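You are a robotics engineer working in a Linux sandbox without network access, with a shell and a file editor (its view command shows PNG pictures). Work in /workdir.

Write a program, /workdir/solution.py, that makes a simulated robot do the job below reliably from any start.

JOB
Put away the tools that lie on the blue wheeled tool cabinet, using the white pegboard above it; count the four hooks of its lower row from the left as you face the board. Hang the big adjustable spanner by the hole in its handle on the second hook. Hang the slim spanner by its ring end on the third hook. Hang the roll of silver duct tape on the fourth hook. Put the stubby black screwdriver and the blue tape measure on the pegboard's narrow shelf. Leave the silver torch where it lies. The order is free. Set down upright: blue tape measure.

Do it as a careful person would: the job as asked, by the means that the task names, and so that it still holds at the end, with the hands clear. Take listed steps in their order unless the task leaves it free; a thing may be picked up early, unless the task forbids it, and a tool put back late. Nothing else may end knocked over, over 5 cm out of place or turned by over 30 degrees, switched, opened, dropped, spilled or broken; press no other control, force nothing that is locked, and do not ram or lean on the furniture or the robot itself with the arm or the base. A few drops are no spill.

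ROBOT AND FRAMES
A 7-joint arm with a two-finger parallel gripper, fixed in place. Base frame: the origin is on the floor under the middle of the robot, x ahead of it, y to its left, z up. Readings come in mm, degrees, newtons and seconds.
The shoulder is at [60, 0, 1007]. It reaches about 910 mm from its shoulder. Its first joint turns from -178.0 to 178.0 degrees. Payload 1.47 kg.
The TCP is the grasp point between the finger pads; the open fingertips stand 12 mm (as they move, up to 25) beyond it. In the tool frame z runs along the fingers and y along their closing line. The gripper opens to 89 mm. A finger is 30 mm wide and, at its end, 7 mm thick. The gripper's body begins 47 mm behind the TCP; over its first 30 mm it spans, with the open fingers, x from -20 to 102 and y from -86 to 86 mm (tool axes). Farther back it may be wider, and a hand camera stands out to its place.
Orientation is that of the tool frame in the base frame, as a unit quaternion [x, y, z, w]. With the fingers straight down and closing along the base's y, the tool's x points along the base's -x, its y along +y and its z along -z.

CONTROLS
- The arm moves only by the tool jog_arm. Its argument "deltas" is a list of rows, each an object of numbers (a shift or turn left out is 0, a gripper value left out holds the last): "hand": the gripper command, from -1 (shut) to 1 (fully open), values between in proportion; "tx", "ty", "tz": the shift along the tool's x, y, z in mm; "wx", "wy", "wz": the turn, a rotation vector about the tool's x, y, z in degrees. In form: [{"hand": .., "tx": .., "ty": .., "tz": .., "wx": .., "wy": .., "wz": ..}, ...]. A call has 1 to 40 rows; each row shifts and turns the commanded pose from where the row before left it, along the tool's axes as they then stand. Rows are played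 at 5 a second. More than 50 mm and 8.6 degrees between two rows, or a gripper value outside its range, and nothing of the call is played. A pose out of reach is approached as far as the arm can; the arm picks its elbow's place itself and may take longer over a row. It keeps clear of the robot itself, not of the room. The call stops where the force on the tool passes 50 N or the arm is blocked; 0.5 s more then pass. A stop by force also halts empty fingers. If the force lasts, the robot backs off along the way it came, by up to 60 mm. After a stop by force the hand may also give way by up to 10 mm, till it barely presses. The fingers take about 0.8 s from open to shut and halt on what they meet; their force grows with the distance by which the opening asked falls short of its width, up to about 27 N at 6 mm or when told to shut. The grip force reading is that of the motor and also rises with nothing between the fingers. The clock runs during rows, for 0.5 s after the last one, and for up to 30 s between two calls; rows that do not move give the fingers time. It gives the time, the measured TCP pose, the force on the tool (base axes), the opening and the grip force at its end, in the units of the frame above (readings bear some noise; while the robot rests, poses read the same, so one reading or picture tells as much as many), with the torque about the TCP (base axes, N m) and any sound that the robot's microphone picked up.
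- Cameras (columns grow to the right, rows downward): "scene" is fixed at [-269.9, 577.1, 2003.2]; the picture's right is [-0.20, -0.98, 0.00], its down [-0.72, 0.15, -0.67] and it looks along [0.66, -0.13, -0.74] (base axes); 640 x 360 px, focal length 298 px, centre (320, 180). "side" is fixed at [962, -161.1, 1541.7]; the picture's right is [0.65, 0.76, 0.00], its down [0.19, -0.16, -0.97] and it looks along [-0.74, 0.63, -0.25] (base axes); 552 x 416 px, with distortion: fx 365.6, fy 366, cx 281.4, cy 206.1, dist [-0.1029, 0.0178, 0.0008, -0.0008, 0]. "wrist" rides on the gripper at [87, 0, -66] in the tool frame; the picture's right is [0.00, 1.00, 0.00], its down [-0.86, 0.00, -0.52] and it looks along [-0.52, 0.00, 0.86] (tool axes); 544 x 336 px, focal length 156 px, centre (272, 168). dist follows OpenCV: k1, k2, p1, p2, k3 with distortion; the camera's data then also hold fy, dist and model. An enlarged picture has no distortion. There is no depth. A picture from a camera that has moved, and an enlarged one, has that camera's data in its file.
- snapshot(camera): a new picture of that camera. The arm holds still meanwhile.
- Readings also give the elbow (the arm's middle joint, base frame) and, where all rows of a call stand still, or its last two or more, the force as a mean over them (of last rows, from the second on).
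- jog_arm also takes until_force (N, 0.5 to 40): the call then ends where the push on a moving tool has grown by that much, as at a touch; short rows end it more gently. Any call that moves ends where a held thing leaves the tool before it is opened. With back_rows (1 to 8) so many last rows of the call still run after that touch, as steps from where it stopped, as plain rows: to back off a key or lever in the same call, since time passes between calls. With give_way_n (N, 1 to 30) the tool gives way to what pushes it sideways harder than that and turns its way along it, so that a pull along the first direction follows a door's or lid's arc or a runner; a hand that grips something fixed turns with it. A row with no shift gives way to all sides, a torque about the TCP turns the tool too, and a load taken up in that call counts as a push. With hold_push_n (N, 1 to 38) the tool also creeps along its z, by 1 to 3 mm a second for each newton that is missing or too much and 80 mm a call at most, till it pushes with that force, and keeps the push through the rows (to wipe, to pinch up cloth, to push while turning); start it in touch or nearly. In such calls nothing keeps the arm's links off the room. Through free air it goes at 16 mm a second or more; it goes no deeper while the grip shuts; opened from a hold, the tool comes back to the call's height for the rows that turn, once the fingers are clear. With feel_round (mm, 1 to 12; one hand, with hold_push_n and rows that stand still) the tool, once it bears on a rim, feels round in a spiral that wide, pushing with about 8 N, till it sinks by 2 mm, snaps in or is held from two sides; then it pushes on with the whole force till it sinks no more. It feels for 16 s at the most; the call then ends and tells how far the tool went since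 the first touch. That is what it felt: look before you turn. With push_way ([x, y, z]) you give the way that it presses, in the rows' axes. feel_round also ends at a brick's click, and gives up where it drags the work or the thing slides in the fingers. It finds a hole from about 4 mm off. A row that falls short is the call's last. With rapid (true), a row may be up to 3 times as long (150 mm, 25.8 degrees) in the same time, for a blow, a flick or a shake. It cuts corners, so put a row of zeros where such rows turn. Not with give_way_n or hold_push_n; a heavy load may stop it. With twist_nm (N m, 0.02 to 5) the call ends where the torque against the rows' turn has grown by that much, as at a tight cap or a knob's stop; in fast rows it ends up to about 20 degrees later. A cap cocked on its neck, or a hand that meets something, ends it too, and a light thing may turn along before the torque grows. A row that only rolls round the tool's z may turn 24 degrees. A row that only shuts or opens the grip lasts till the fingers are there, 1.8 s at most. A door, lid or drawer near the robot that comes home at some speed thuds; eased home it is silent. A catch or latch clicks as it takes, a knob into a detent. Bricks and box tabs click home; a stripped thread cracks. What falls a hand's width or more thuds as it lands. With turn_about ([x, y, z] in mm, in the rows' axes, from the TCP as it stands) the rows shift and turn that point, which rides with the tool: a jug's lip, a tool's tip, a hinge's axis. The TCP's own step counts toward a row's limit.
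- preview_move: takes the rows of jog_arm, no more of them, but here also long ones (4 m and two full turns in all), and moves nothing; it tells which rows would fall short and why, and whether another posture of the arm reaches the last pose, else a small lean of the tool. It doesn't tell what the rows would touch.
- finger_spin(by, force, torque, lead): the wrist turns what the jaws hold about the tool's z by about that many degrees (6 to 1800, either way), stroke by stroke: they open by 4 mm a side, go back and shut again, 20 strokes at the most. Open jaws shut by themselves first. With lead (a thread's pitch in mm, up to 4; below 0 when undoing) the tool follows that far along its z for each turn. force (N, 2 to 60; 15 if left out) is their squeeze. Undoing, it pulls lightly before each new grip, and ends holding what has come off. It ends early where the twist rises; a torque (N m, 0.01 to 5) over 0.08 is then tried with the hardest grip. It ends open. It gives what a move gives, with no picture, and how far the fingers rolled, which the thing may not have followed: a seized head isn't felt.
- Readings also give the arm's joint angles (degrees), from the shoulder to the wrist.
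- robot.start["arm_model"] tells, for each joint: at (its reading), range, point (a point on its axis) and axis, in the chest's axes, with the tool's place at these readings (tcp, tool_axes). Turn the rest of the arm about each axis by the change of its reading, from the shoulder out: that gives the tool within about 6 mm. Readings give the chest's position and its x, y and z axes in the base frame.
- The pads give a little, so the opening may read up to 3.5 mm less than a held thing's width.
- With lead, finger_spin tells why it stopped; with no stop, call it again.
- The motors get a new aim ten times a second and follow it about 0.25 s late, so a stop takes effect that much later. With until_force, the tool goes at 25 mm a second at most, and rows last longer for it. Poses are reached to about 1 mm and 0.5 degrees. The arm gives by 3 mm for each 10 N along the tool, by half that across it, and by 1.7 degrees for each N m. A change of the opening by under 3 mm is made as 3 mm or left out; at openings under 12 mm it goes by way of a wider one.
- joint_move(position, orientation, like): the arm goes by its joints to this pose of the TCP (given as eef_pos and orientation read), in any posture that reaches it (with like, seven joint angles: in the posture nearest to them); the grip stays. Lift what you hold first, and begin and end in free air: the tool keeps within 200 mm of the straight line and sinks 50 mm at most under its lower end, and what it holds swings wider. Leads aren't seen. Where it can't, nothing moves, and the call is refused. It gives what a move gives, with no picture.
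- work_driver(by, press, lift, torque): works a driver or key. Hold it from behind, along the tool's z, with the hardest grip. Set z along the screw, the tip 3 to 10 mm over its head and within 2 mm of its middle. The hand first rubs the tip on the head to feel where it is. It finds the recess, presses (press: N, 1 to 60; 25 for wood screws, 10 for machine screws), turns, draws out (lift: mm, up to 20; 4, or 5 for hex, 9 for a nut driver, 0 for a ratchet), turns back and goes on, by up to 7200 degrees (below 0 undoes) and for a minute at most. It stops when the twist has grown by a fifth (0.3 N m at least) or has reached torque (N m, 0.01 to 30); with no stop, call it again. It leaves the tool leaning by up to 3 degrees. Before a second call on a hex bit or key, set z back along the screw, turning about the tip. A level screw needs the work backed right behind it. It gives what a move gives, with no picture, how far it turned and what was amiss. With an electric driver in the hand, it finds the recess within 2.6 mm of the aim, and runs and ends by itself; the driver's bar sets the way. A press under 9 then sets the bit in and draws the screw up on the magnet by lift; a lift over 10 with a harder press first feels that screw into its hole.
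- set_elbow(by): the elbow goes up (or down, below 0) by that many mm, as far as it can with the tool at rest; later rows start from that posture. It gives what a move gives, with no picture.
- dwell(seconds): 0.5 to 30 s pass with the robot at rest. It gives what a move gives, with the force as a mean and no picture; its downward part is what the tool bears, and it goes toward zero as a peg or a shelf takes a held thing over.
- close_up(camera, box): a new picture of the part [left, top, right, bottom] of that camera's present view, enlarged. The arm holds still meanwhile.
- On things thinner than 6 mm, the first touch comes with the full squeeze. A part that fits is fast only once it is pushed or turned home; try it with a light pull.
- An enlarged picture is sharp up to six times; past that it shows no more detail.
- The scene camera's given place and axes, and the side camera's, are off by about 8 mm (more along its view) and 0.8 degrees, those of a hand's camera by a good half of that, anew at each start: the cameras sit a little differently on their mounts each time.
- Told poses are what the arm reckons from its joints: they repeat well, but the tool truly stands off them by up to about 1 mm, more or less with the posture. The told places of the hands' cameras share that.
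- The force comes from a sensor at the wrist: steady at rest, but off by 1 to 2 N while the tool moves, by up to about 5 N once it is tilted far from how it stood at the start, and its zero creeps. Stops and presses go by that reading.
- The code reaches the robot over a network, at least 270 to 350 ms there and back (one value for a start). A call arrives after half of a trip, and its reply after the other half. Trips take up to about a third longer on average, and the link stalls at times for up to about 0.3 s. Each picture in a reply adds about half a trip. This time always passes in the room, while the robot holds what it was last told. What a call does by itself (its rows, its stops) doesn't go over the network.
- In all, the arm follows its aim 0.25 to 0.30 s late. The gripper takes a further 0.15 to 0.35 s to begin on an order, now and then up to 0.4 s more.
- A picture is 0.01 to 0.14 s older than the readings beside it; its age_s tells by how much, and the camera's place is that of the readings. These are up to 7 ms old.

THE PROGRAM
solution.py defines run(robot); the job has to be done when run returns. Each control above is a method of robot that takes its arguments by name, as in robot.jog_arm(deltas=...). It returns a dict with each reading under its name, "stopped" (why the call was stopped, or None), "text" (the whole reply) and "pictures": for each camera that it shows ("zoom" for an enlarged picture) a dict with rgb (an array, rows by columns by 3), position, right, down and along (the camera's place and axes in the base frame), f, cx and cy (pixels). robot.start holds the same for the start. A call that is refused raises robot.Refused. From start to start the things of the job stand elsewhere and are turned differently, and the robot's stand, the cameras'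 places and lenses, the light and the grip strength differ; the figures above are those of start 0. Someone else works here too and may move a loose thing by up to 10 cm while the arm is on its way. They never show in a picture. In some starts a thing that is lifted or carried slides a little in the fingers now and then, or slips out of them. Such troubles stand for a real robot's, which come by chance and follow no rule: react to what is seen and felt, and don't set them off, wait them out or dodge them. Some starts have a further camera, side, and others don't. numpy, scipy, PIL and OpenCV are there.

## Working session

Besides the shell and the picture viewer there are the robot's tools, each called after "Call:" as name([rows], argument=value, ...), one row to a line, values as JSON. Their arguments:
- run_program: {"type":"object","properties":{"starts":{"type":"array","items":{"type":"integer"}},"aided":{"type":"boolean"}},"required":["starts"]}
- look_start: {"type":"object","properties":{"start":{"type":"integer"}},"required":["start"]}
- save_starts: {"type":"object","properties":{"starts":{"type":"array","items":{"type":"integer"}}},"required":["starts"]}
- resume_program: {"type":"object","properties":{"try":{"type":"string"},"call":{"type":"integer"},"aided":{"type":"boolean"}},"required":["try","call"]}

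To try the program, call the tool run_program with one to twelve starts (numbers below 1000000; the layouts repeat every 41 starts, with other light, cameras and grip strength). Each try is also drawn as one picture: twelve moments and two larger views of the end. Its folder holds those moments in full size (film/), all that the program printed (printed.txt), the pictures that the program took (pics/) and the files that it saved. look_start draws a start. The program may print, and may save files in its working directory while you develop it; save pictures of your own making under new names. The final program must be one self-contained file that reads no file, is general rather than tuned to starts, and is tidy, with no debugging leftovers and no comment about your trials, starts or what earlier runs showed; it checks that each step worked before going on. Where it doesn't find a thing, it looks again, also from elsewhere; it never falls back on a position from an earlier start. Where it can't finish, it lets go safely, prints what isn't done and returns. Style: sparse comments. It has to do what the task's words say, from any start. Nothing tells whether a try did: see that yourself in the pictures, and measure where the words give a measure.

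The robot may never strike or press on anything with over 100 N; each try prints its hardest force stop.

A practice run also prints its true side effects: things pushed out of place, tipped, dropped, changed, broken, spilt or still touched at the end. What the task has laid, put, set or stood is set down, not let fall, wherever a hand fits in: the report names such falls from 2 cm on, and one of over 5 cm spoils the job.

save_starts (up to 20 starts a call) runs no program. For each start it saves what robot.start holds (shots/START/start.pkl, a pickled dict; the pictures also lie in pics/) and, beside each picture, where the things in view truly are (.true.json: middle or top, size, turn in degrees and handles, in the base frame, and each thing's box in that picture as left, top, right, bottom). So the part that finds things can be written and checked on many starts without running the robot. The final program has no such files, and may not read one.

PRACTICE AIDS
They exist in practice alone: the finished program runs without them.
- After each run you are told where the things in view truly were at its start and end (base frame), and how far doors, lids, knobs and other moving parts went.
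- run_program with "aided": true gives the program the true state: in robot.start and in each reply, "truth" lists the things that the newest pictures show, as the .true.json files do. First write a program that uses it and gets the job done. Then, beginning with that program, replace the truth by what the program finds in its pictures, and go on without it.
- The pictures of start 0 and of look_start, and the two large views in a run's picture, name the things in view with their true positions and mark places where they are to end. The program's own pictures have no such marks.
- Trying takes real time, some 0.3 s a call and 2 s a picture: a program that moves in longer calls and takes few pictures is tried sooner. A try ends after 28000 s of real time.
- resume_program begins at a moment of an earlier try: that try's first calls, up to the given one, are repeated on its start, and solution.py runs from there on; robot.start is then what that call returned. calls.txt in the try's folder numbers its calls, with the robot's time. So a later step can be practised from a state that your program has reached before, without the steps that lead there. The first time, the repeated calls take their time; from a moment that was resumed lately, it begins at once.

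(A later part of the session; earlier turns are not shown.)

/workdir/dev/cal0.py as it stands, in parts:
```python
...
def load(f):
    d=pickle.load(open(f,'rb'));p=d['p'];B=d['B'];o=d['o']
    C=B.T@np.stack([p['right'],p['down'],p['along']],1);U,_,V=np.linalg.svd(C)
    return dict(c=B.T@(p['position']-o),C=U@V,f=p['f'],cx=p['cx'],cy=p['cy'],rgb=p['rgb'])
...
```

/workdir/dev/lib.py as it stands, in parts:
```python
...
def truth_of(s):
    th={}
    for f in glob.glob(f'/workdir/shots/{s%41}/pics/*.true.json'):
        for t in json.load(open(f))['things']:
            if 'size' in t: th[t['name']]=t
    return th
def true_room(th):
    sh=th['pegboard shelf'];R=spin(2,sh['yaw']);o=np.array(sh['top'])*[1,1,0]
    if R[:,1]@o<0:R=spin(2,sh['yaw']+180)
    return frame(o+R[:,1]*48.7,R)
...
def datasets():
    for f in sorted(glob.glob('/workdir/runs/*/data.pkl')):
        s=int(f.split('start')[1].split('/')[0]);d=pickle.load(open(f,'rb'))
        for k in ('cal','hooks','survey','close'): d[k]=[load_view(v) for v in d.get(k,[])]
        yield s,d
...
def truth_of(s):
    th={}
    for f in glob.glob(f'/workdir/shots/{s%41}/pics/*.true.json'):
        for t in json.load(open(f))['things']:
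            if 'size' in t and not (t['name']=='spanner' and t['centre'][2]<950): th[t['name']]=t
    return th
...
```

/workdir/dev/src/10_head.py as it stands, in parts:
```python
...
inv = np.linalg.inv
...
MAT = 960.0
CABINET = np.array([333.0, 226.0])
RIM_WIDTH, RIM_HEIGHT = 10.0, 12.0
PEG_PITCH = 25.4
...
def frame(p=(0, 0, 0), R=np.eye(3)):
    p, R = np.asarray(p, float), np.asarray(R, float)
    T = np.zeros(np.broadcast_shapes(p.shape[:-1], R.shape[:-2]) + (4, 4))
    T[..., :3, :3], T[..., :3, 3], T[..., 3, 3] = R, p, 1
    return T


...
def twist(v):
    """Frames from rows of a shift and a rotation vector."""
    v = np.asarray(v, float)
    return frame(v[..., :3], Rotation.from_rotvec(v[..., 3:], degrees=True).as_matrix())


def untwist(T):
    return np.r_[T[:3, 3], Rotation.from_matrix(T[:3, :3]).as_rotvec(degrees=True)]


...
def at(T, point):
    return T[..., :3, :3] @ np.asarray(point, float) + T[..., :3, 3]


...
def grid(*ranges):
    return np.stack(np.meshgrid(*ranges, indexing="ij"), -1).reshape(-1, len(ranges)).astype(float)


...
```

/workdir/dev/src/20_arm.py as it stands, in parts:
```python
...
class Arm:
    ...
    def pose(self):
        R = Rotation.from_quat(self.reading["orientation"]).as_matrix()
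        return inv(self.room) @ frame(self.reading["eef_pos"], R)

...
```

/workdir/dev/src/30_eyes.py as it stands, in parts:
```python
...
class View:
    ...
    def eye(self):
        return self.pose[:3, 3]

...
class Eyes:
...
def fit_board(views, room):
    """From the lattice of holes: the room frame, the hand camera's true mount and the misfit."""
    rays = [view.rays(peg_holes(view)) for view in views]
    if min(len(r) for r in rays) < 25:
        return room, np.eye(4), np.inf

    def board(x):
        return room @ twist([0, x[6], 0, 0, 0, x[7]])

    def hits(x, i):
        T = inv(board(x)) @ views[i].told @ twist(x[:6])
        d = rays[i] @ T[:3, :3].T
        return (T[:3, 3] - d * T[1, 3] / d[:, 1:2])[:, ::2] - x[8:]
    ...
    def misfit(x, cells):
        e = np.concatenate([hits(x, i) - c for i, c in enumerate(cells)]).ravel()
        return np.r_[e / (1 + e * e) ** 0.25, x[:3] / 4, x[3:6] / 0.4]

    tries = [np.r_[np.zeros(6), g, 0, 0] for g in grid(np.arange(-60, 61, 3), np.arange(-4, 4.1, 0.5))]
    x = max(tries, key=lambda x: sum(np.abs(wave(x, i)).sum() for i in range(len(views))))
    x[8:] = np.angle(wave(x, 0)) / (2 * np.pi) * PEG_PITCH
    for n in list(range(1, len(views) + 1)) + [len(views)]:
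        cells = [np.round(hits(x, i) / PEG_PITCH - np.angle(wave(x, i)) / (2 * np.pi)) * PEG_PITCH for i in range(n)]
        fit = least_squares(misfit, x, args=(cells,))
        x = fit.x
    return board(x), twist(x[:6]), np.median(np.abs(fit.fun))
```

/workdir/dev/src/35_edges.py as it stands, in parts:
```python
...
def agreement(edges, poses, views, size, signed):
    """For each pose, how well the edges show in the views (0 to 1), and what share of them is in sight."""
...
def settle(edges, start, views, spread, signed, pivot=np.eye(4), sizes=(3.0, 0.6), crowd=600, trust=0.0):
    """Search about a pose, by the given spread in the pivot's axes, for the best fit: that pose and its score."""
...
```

```bash
cd /workdir/dev && cat lib.py t_hook.py t_rim.py t_search.py t_plan.py shots.py spy.py exp2.py; ls /workdir /workdir/runs; ls /workdir/runs/013_start4 /workdir/runs/011*; ls /workdir/shots | head -50
```

```text
import glob,pickle,json,os,sys,time
exec(''.join(open(f).read() for f in sorted(glob.glob('/workdir/dev/src/*.py'))))
np.set_printoptions(precision=2,suppress=True,linewidth=170)
def truth_of(s):
    th={}
    for f in glob.glob(f'/workdir/shots/{s%41}/pics/*.true.json'):
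        for t in json.load(open(f))['things']:
            if 'size' in t: th[t['name']]=t
    return th
def true_room(th):
    sh=th['pegboard shelf'];R=spin(2,sh['yaw']);o=np.array(sh['top'])*[1,1,0]
    if R[:,1]@o<0:R=spin(2,sh['yaw']+180)
    return frame(o+R[:,1]*48.7,R)
def load_view(d):
    v=View.__new__(View);v.__dict__.update(d);v.rgb=v.rgb.astype(np.float32);v.free=v.free.astype(np.float32);v.blurred={};v.free[max(int(v.centre[1]+BODY_SLOPE*v.f),0):]=0;return v
def montage(ims,cols,name='/workdir/view/m.png',sc=1):
    h=max(i.shape[0] for i in ims);w=max(i.shape[1] for i in ims);rows=(len(ims)+cols-1)//cols
    M=np.zeros((rows*h,cols*w,3),np.uint8)
    for k,i in enumerate(ims): M[k//cols*h:k//cols*h+i.shape[0],k%cols*w:k%cols*w+i.shape[1]]=np.clip(i,0,255)
    if sc!=1: M=cv2.resize(M,None,fx=sc,fy=sc,interpolation=cv2.INTER_AREA)
    cv2.imwrite(name,M[...,::-1])
def datasets():
    for f in sorted(glob.glob('/workdir/runs/*/data.pkl')):
        s=int(f.split('start')[1].split('/')[0]);d=pickle.load(open(f,'rb'))
        for k in ('cal','hooks','survey','close'): d[k]=[load_view(v) for v in d.get(k,[])]
        yield s,d
TRUE={'adjustable spanner':('adjustable spanner',(-91.5,1.3)),'slim spanner':('spanner',(-77,-1)),'duct tape':('duct tape',(0,0)),'screwdriver':('stubby screwdriver',(-26,0)),'tape measure':('tape measure',(0,0)),'torch':('torch',(0,0))}
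def true_pose(thing,th,room):
    nm,off=TRUE[thing.name]
    t=[v for k,v in th.items() if k==nm or (nm=='torch' and nm in k)]
    if not t: return None
    t=t[0]
    return inv(room)@frame((*t['centre'][:2],MAT+thing.height),spin(2,t['yaw']))@frame((*off,0))
def truth_of(s):
    th={}
    for f in glob.glob(f'/workdir/shots/{s%41}/pics/*.true.json'):
        for t in json.load(open(f))['things']:
            if 'size' in t and not (t['name']=='spanner' and t['centre'][2]<950): th[t['name']]=t
    return th
class Fake:
    def __init__(s,n): s.start=pickle.load(open(f'/workdir/shots/{n}/start.pkl','rb'))

def overlay(view,edges,T,sc=2,crop=True,size=0.01,color=(255,0,0),im=None):
    if im is None: im=cv2.resize(view.rgb*(0.6+0.4*view.free[...,None]),None,fx=sc,fy=sc,interpolation=cv2.INTER_CUBIC).clip(0,255).astype(np.uint8)
    i,o,seen=outline(edges,T[None],view,size);p=(i[0]+0.5)*sc-0.5
    for q,s in zip(p,seen[0]):
        if s>0.3 and np.abs(q).max()<1e4: cv2.circle(im,(int(q[0]*8),int(q[1]*8)),9,color,-1,cv2.LINE_AA,3)
    if crop:
        lo=np.clip(p.min(0)-25,0,None).astype(int);hi=(p.max(0)+25).astype(int);im=im[lo[1]:max(hi[1],lo[1]+5),lo[0]:max(hi[0],lo[0]+5)]
    return im
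def fitbox(im,w,h):
    if im.size==0: return np.zeros((h,w,3),np.uint8)
    k=min(w/im.shape[1],h/im.shape[0]);return cv2.resize(im,None,fx=k*0.999,fy=k*0.999,interpolation=cv2.INTER_AREA if k<1 else cv2.INTER_CUBIC)
exec(open('/workdir/dev/lib.py').read())
for s,d in datasets():
    th=truth_of(s);Tr=inv(d['room'])@true_room(th);t0=time.time()
    r=find_hook_row(d['cal']);r2=find_hook_row(d['cal']+d['hooks'][1:])
    c=settle(RIM,d['cabinet'],d['survey'],(7,5,0,0,0,0.7),True,d['cabinet'],(6,1.5),200)
    print(s,at(inv(Tr),r.pose[:3,3]),round(r.score,2),at(inv(Tr),r2.pose[:3,3]),round(r2.score,2),untwist(inv(Tr)@c.pose)[[0,1,5]],round(c.score,2),round(time.time()-t0,1))
exec(open('/workdir/dev/lib.py').read())
data=[(s,d,inv(d['room'])@true_room(truth_of(s))) for s,d in datasets()]
for name,pts,nrm in (('left',lambda o,t:(-o,t),(-1,0)),('right',lambda o,t:(o,t),(1,0)),('back',lambda o,t:(t,o-218),(0,1)),('front',lambda o,t:(t,-o-218),(0,-1))):
    base=333 if nrm[0] else 226;offs=np.arange(-22,20,2.0);print(name,offs+base)
    for z in (960,972,978):
        prof=[]
        for s,d,Tr in data:
            for v in d['survey']:
                ts=np.linspace(-380,-60,20) if nrm[0] else np.linspace(-250,250,20)
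                P=np.array([[(*pts(base+o,t),z) for t in ts] for o in offs]);px=v.project(moved(Tr,P)).astype(np.float32)
                im=cv2.remap(v.tones(0.6),px,None,cv2.INTER_LINEAR);ok=(im[...,2]>0.99).all(0)
                if ok.sum()>3: prof.append(im[:,ok,1].mean(1))
        print(z,(np.mean(prof,0)*100).round().astype(int))
s,d,Tr=data[3]
montage([overlay(v,RIM,Tr@frame((0,-218,0)),1.5,False) for v in d['survey'][:2]+d['survey'][3:5]],2)
exec(open('/workdir/dev/lib.py').read())
ims=[]
for s,d in datasets():
    things=[BigSpanner(),SlimSpanner(),DuctTape(),Torch(),TapeMeasure(),Screwdriver()]
    th=truth_of(s);th.update({t['name']:t for t in d['truth'] or [] if 'size' in t and not (t['name']=='spanner' and t['centre'][2]<950)})
    line=f'{s:3d}'
    for k,t in enumerate(things):
        T=true_pose(t,th,d['room']);t0=time.time()
        if k in (0,1,2,4): t.pose=T;continue
        vs=without(d['survey'],things[:k])
        r,e=search(t,vs,d['cabinet']);t.pose=r.pose
        err=untwist(inv(T)@r.pose) if T is not None and r.pose is not None else np.zeros(6)*np.nan
        line+=f' | {t.name[:4]} {np.linalg.norm(err[:3]):4.1f} {0 if t.name[0]=="d" else np.linalg.norm(err[3:]):4.1f} s{r.score:.2f}{" " if e is t.edges else "M"}{time.time()-t0:3.0f}s'
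    m=mat_map(vs,d['cabinet'],MAT+16.5,BRIGHT);im=np.dstack([m*255]*3).astype(np.uint8)
    for P,c in [(S,(0,0,255)) for S in bright_seeds(*t.looks()[0],vs,d['cabinet'])]+[(T,(0,255,0)),(r.pose,(255,0,0))]:
        p=((moved(inv(d['cabinet'])@P,[(0,0,0),(30,0,0)])[:,:2]+CABINET+16)/SCALE).astype(int);cv2.line(im,tuple(p[0].tolist()),tuple(p[1].tolist()),c)
    ims.append(im[::-1])
    print(line,flush=True)
montage(ims,5)
exec(open('/workdir/dev/lib.py').read())
for s in map(int,sys.argv[1:]):
    th=truth_of(s);arm=Arm(Fake(s));arm.room=true_room(th)
    things=[Screwdriver(),TapeMeasure(),DuctTape(),BigSpanner(),SlimSpanner(),Torch()]
    for t in things: t.pose=true_pose(t,th,arm.room)
    hooks=np.array([[x,0,1424.7] for x in (-368,-114.3,114.3,368)])
    P=Planner(arm,frame((0,-218,0)),hooks,things)
    print(s,'shoulder',at(inv(arm.room),SHOULDER).round())
    for t in things[:5]:
        if t.pose is None: print('  ',t.name,'unknown');continue
        t0=time.time();p=P.plan(t,t.goals(hooks))
        msg=f'   {t.name:20s} at {t.pose[:2,3].round()} yaw {heading(t.pose[:,0]):.0f} {time.time()-t0:.1f}s '
        if p.grip is None: print(msg,'NONE',len(P.picks(t,t.pose)));continue
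        H=t.pose@p.grip.pose;E=p.goal[-1]@p.grip.pose
        print(msg,f'cost {p.cost:.0f} w {p.grip.width} o {p.grip.opening} pick z {H[:3,2]} strain {p.postures[1].min():.0f} end {E[:3,3].round()} z {E[:3,2]} x {E[:3,0]}')
exec(open('/workdir/dev/lib.py').read())
sh=pickle.load(open(sys.argv[1]+'/shots.pkl','rb'));ims=[]
sel=sys.argv[3] if len(sys.argv)>3 else ''
for k,d in enumerate(sh):
    if not any(x in d['name']+' '+d['tag'] for x in sel.split(',')): continue
    im=d['rgb'].copy();cv2.putText(im,f"{k} {d['name']} {d['tag']}",(3,14),0,0.5,(255,0,0),1);ims.append(im)
montage(ims,int(sys.argv[2]),sc=float(sys.argv[4]) if len(sys.argv)>4 else 1)
import sys,re
for l in open(sys.argv[1]):
    l=re.sub(r"'sum': \{(.*?)\}",lambda m:re.sub(r"'\w+': ","",m.group(1)),l.rstrip())
    l=l.replace("'","").replace(' None []','').replace('jog_arm ','').replace(', ',' ')
    if 'close_up' in l or 'snapshot' in l: continue
    if len(sys.argv)>2 and not(int(sys.argv[2])<=int(l.split()[0] if l[0].isdigit() else sys.argv[2])<=int(sys.argv[3])): continue
    print(l[:420])
def run(robot):
    np.set_printoptions(precision=1,suppress=True)
    arm=Arm(robot);eyes=Eyes(arm);shots=[]
    def truth():
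        return {t['name']:t for t in arm.reading['truth'] if 'size' in t and not (t['name']=='spanner' and t['centre'][2]<950)}
    th=truth();arm.room=true_room(th)
    things=[TapeMeasure(),Screwdriver(),DuctTape(),BigSpanner(),SlimSpanner(),Torch()]
    for t in things: t.pose=true_pose(t,th,arm.room)
    hooks=np.array([[x,0,1424.7] for x in (-368,-114.3,114.3,368)])
    P=Planner(arm,frame((0,-218,0)),hooks,things);t=things[3]
    arm.set_width(43);eyes.look()
    def rel(tag):
        d=truth()['adjustable spanner'];c=at(inv(arm.room),d['centre'])
        print('  ',tag,'w',arm.width,'centre',at(hold@inv(arm.pose),c),'tilt',d['tilt'],d['foot_top_z'],'torque',100*(arm.room[:3,:3].T@arm.reading['wrist_torque']-tq),'F',arm.force)
    for x,lean in ((92,0),(100,0),(85,30),(95,30),(103,30),(112,30),(95,15),(100,45)):
        t.pose=true_pose(t,truth(),arm.room);arm.blocks=P.blocks()
        G=t.pose@low_grip(x,0.5-t.height,5,21,lean,1)
        arm.reach([stand_off(G)]);eyes.look()
        arm.jog([frame((0,0,6))@G]);arm.jog([frame((0,0,-6))@G],step=1.0,until_force=3);z=(arm.pose-G)[2,3]
        arm.shift((0,0,1.0));arm.rest();tq=arm.room[:3,:3].T@arm.reading['wrist_torque'];down=arm.pose;hold=inv(t.pose)@down
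        print(x,lean,'touch',round(z,1),'then',round((arm.pose-G)[2,3],1));arm.set_width(0);rel('shut')
        arm.shift((0,0,25));rel('up');arm.rest(15);rel('15s')
        arm.jog([frame((0,0,40))@down,frame((0,0,25))@down,frame((0,0,60))@down,frame((0,0,25))@down],step=30);rel('moved')
        arm.jog([down],step=3,until_force=6);arm.set_width(43);arm.shift((0,0,50));eyes.look();arm.rest()
/workdir:
dev
pics
runs
shots
solution.py
start0
view

/workdir/runs:
002_start1
004_start0
005_start0
006_start0
007_start0
008_start1
008_start3
009_start3
010_start18
010_start3
011_start10
011_start11
011_start20
011_start23
011_start27
011_start35
011_start5
012_start4
013_start4
014_start2
/workdir/runs/011_start10:
calls.txt
data.pkl
film
film.png
pics
printed.txt
solution.py
spy.txt

/workdir/runs/011_start11:
calls.txt
data.pkl
film
film.png
pics
printed.txt
solution.py
spy.txt

/workdir/runs/011_start20:
calls.txt
data.pkl
film
film.png
pics
printed.txt
solution.py
spy.txt

/workdir/runs/011_start23:
calls.txt
data.pkl
film
film.png
pics
printed.txt
solution.py
spy.txt

/workdir/runs/011_start27:
calls.txt
data.pkl
film
film.png
pics
printed.txt
solution.py
spy.txt

/workdir/runs/011_start35:
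calls.txt
data.pkl
film
film.png
pics
printed.txt
solution.py
spy.txt

/workdir/runs/011_start5:
calls.txt
data.pkl
film
film.png
pics
printed.txt
solution.py
spy.txt

/workdir/runs/013_start4:
calls.txt
film
film.png
pics
printed.txt
shots.pkl
solution.py
spy.txt
0
1
10
11
12
13
14
15
16
17
18
19
2
20
21
22
23
24
25
26
27
28
29
3
30
31
32
33
34
35
36
37
38
39
4
5
6
7
8
9
```

View /workdir/start0/pics/000_scene.png

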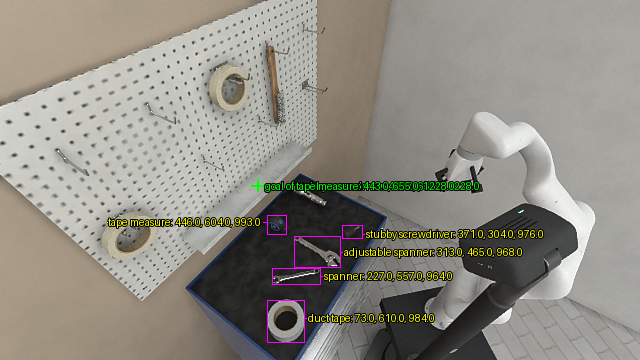

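```bash
cd /workdir/dev && python3 shots.py ../runs/013_start4 4 "spanner" 0.75 && python3 - <<'E'
import pickle
sh=pickle.load(open('/workdir/runs/013_start4/shots.pkl','rb'))
print([(k,d['name'][:5],d['tag']) for k,d in enumerate(sh)])
E
```

```text
[(0, 'tape ', 'off'), (1, 'tape ', 'at'), (2, 'tape ', 'trouble'), (3, 'tape ', 'off'), (4, 'tape ', 'at'), (5, 'tape ', 'lift'), (6, 'tape ', 'pre'), (7, 'tape ', 'over'), (8, 'tape ', 'open'), (9, 'tape ', 'back'), (10, 'screw', 'off'), (11, 'screw', 'at'), (12, 'screw', 'lift'), (13, 'screw', 'pre'), (14, 'screw', 'over'), (15, 'screw', 'open'), (16, 'screw', 'back'), (17, 'duct ', 'off'), (18, 'duct ', 'at'), (19, 'duct ', 'lift'), (20, 'duct ', 'pre'), (21, 'duct ', 'over'), (22, 'duct ', 'open'), (23, 'duct ', 'back'), (24, 'adjus', 'off'), (25, 'adjus', 'at'), (26, 'adjus', 'lift'), (27, 'adjus', 'pre'), (28, 'adjus', 's0'), (29, 'adjus', 's1'), (30, 'adjus', 's2'), (31, 'adjus', 's3'), (32, 'adjus', 'open'), (33, 'adjus', 'back'), (34, 'slim ', 'off'), (35, 'slim ', 'at'), (36, 'slim ', 'lift'), (37, 'slim ', 'pre'), (38, 'slim ', 's0'), (39, 'slim ', 's1'), (40, 'slim ', 's2'), (41, 'slim ', 's3'), (42, 'slim ', 'open'), (43, 'slim ', 'back')]
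```

View /workdir/view/m.png

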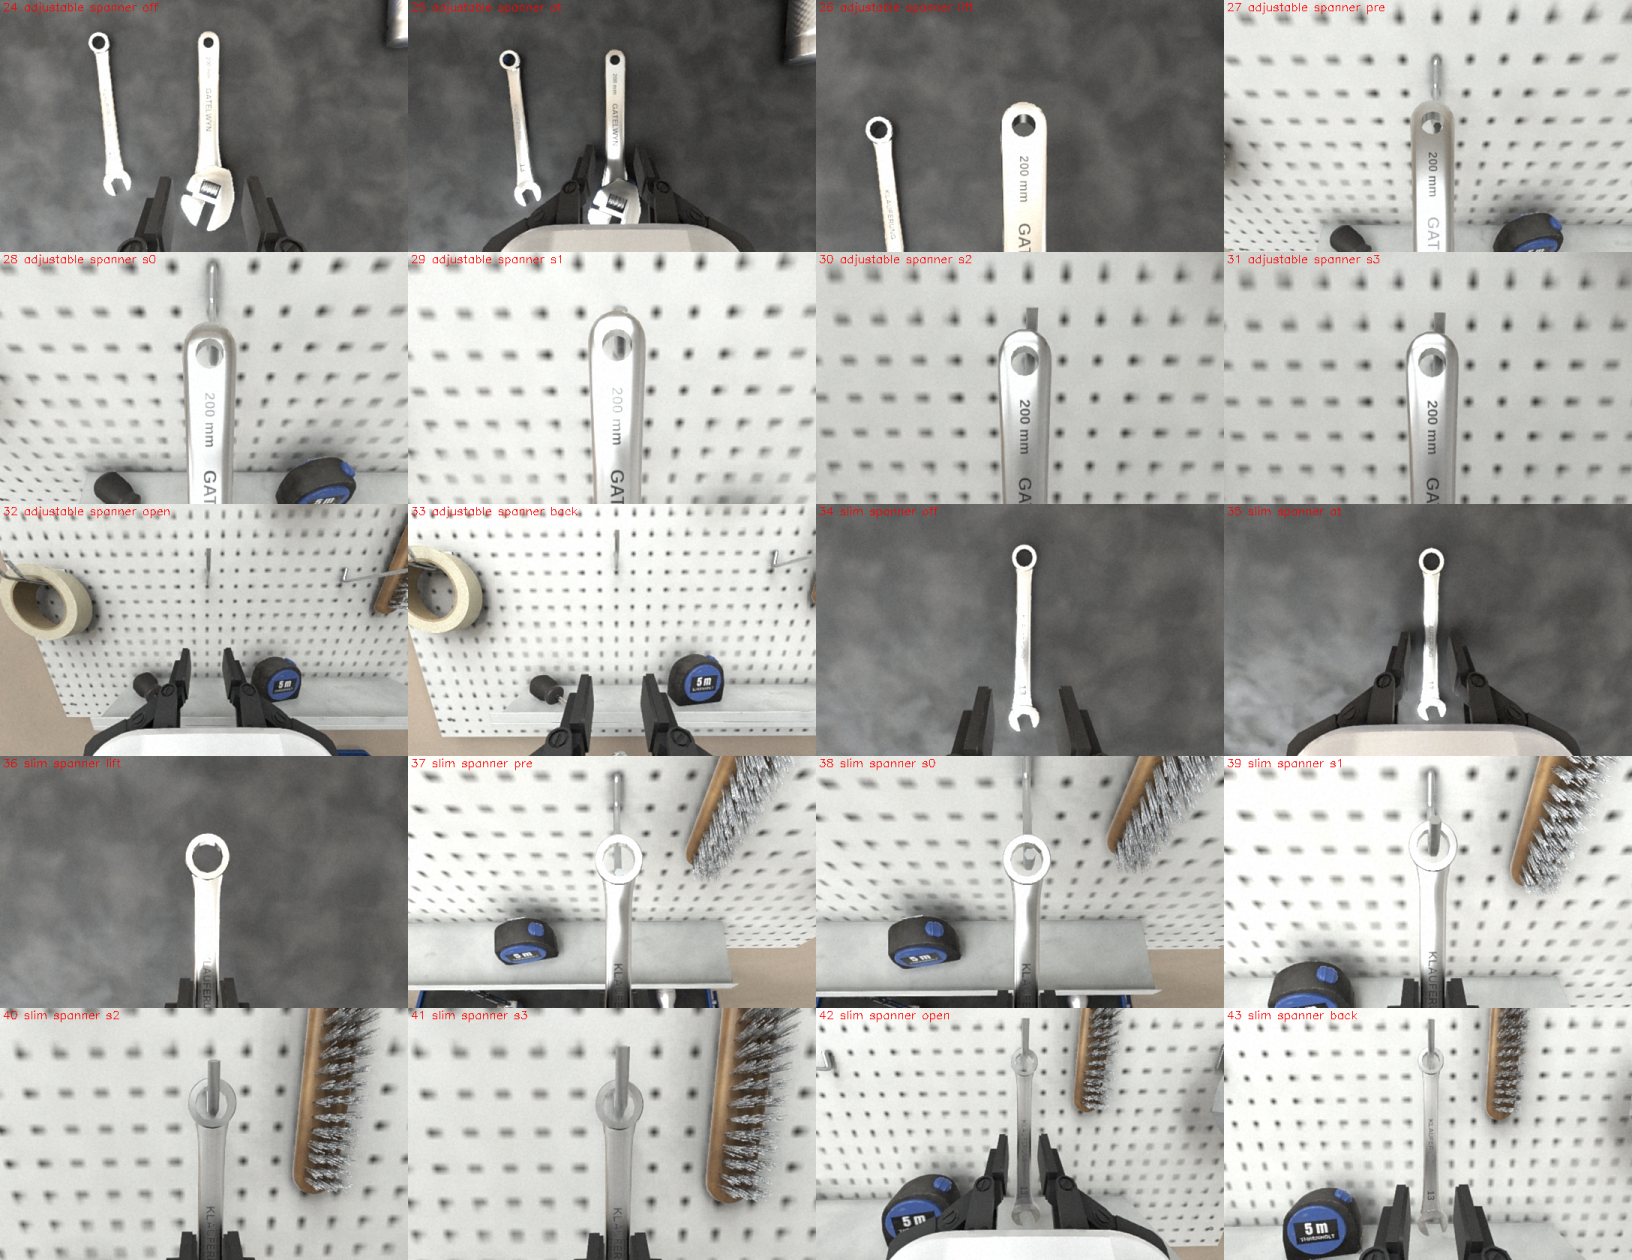

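```bash
cd /workdir/dev && python3 - <<'E'
import re
p='src/10_head.py';s=open(p).read()
s=s.replace("CABINET = np.array([333.0, 226.0])\nRIM_WIDTH, RIM_HEIGHT = 10.0, 12.0","CABINET, CABINET_Y = np.array([337.0, 226.0]), -208.0\nRIM_WIDTH, RIM_HEIGHT = 6.5, 12.0")
open(p,'w').write(s)
p='src/30_eyes.py';s=open(p).read()
s=s.replace('''"""From the lattice of holes: the room frame, the hand camera's true mount and the misfit."""''','''"""From the lattice of holes: the room frame, the hand camera's true mount, one hole's x and z, and the misfit."""''')
s=s.replace("return room, np.eye(4), np.inf","return room, np.eye(4), None, np.inf")
s=s.replace("return board(x), twist(x[:6]), np.median(np.abs(fit.fun))","return board(x), twist(x[:6]), x[8:], np.median(np.abs(fit.fun))")
open(p,'w').write(s)
E
grep -h "^cab\|^board" ../runs/01[01]*/printed.txt
cat > t_hook.py <<'E'
exec(open('/workdir/dev/lib.py').read())
for s,d in datasets():
    th=truth_of(s);Tr=inv(d['room'])@true_room(th);t0=time.time()
    for v in d['cal']: v.pose=inv(d['room'])@v.told
    room,mount,hole,mis=fit_board(d['cal'],d['room'])
    for v in d['cal']+d['survey']: v.pose=inv(room)@v.told@mount
    Tr=inv(room)@true_room(th)
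    h=at(inv(Tr),(hole[0],0,hole[1]))
    c=settle(RIM,frame((0,CABINET_Y,0)),d['survey'],(7,5,0,0,0,0.7),True,frame((0,CABINET_Y,0)),(6,1.5),200)
    x0=hole[0]+PEG_PITCH*(np.round((c.pose[0,3]-hole[0])/PEG_PITCH-0.5)+0.5)
    z0=1422
    tries=grid(np.arange(-2,3),[0],np.arange(-2,3))*PEG_PITCH+(x0,0,z0)
    sc=agreement(HOOK_ROW,frame(tries),d['cal'],2,True)[0]
    print(s,'phase',round((h[0])%PEG_PITCH,1),round((h[2]-1422)%PEG_PITCH,1),'room',untwist(Tr)[[0,1,5]],'cab',untwist(inv(Tr)@c.pose)[[0,1,5]],round(c.score,2),'sc',sc[12].round(2),np.sort(np.delete(sc,12))[-3:],round(mis,2),round(time.time()-t0,1))
E
python3 t_hook.py
```

```text
cab 0.696048378944397 1.3270219564437866 [30.  47.5  0.   0.   0.   0.5]
board [-0.  -0.7  0.   0.   0.   0.5] [ 3.01 -0.43 -8.27 -0.35  0.02 -0.36] 0.3390171097510922
cab 1.4864493608474731 0.9556106328964233 [-12.5   0.    0.    0.    0.    0.5]
board [ 0.  -0.4  0.   0.   0.  -1. ] [-2.23  1.81 -5.66 -0.46 -0.32  0.15] 0.3178249185331088
cab 1.3944644927978516 1.5501264333724976 [-30.    5.    0.    0.    0.   -0.5]
board [ 0.  -0.8  0.   0.   0.  -0.1] [ 1.72 -1.8  -1.34 -0.22 -0.37 -0.19] 0.3229062519747088
cab 1.128070592880249 1.3632383346557617 [-12.5   0.    0.    0.    0.    0. ]
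board [-0.   3.8  0.   0.   0.  -0.1] [-1.37 -1.71  9.26 -0.37  0.42  0.28] 0.3251480459809685
cab 1.3858890533447266 1.4661511182785034 [  2.5 -20.    0.    0.    0.   -0.5]
board [-0.  -5.6  0.   0.   0.  -0.1] [ 0.97  1.69 -0.13  0.31 -0.26  0.05] 0.3509680433419909
cab 1.4725595712661743 1.4728703498840332 [15.  -2.5  0.   0.   0.   1. ]
board [-0.  -5.   0.   0.   0.   0.6] [-1.27 -3.51  4.84 -0.08 -0.02 -0.34] 0.39395919971744175
cab 1.6770131587982178 1.4883848428726196 [12.5  5.   0.   0.   0.   0. ]
board [ 0.  -2.   0.   0.   0.  -0.1] [-3.51 -0.12 -5.72  0.05  0.16  0.04] 0.34323928858919883
cab 1.2776365280151367 1.5320367813110352 [5.  7.5 0.  0.  0.  0.5]
board [ 0.   6.1  0.   0.   0.  -0.2] [-3.14  0.46  2.38 -0.67 -0.53  0.09] 0.5395271903210024
cab 1.5300021171569824 1.249351978302002 [ -2.5 -15.    0.    0.    0.   -1. ]
board [ 0.  -0.1  0.   0.   0.   0.3] [-0.17 -2.49  4.18 -0.45 -0.15 -0.36] 0.34904113948472526
1 phase 12.0 15.4 room [ 2.56 -1.49  0.2 ] cab [  -1.87 -209.26   -0.07] 0.8 sc 0.51 [0.03 0.05 0.07] 0.42 3.5
18 phase 12.3 15.6 room [-3.73 -1.27  0.  ] cab [  -0.54 -208.93    0.06] 0.78 sc 0.57 [0.09 0.17 0.19] 0.34 3.6
3 phase 14.0 15.6 room [16.3  -0.42  0.04] cab [   1.01 -209.37    0.04] 0.73 sc 0.35 [0.04 0.04 0.07] 0.31 3.5
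10 phase 12.6 15.8 room [ 5.04 -1.23  0.08] cab [  -0.53 -207.47   -0.16] 0.77 sc 0.38 [0.08 0.09 0.13] 0.32 3.6
11 phase 13.2 15.6 room [ 1.9  -1.32  0.11] cab [  -0.09 -208.47   -0.07] 0.85 sc 0.37 [0.06 0.08 0.09] 0.33 3.6
20 phase 13.0 15.3 room [ 0.86 -0.15  0.1 ] cab [  -1.45 -208.28   -0.08] 0.77 sc 0.39 [0.06 0.07 0.08] 0.35 3.2
23 phase 11.4 15.5 room [-3.35  0.56 -0.05] cab [  -1.88 -210.01    0.02] 0.79 sc 0.48 [0.07 0.07 0.09] 0.39 3.0
27 phase 14.1 15.6 room [ 2.5  -0.3   0.14] cab [   0.45 -208.74   -0.05] 0.78 sc 0.48 [0.08 0.09 0.11] 0.34 3.3
35 phase 11.1 16.1 room [ 6.95 -0.98 -0.3 ] cab [   1.29 -210.22    0.01] 0.84 sc 0.34 [0.05 0.05 0.15] 0.54 3.1
5 phase 13.5 15.9 room [ 7.54 -0.01  0.18] cab [   0.17 -209.09   -0.12] 0.78 sc 0.38 [0.04 0.07 0.11] 0.35 3.2
```

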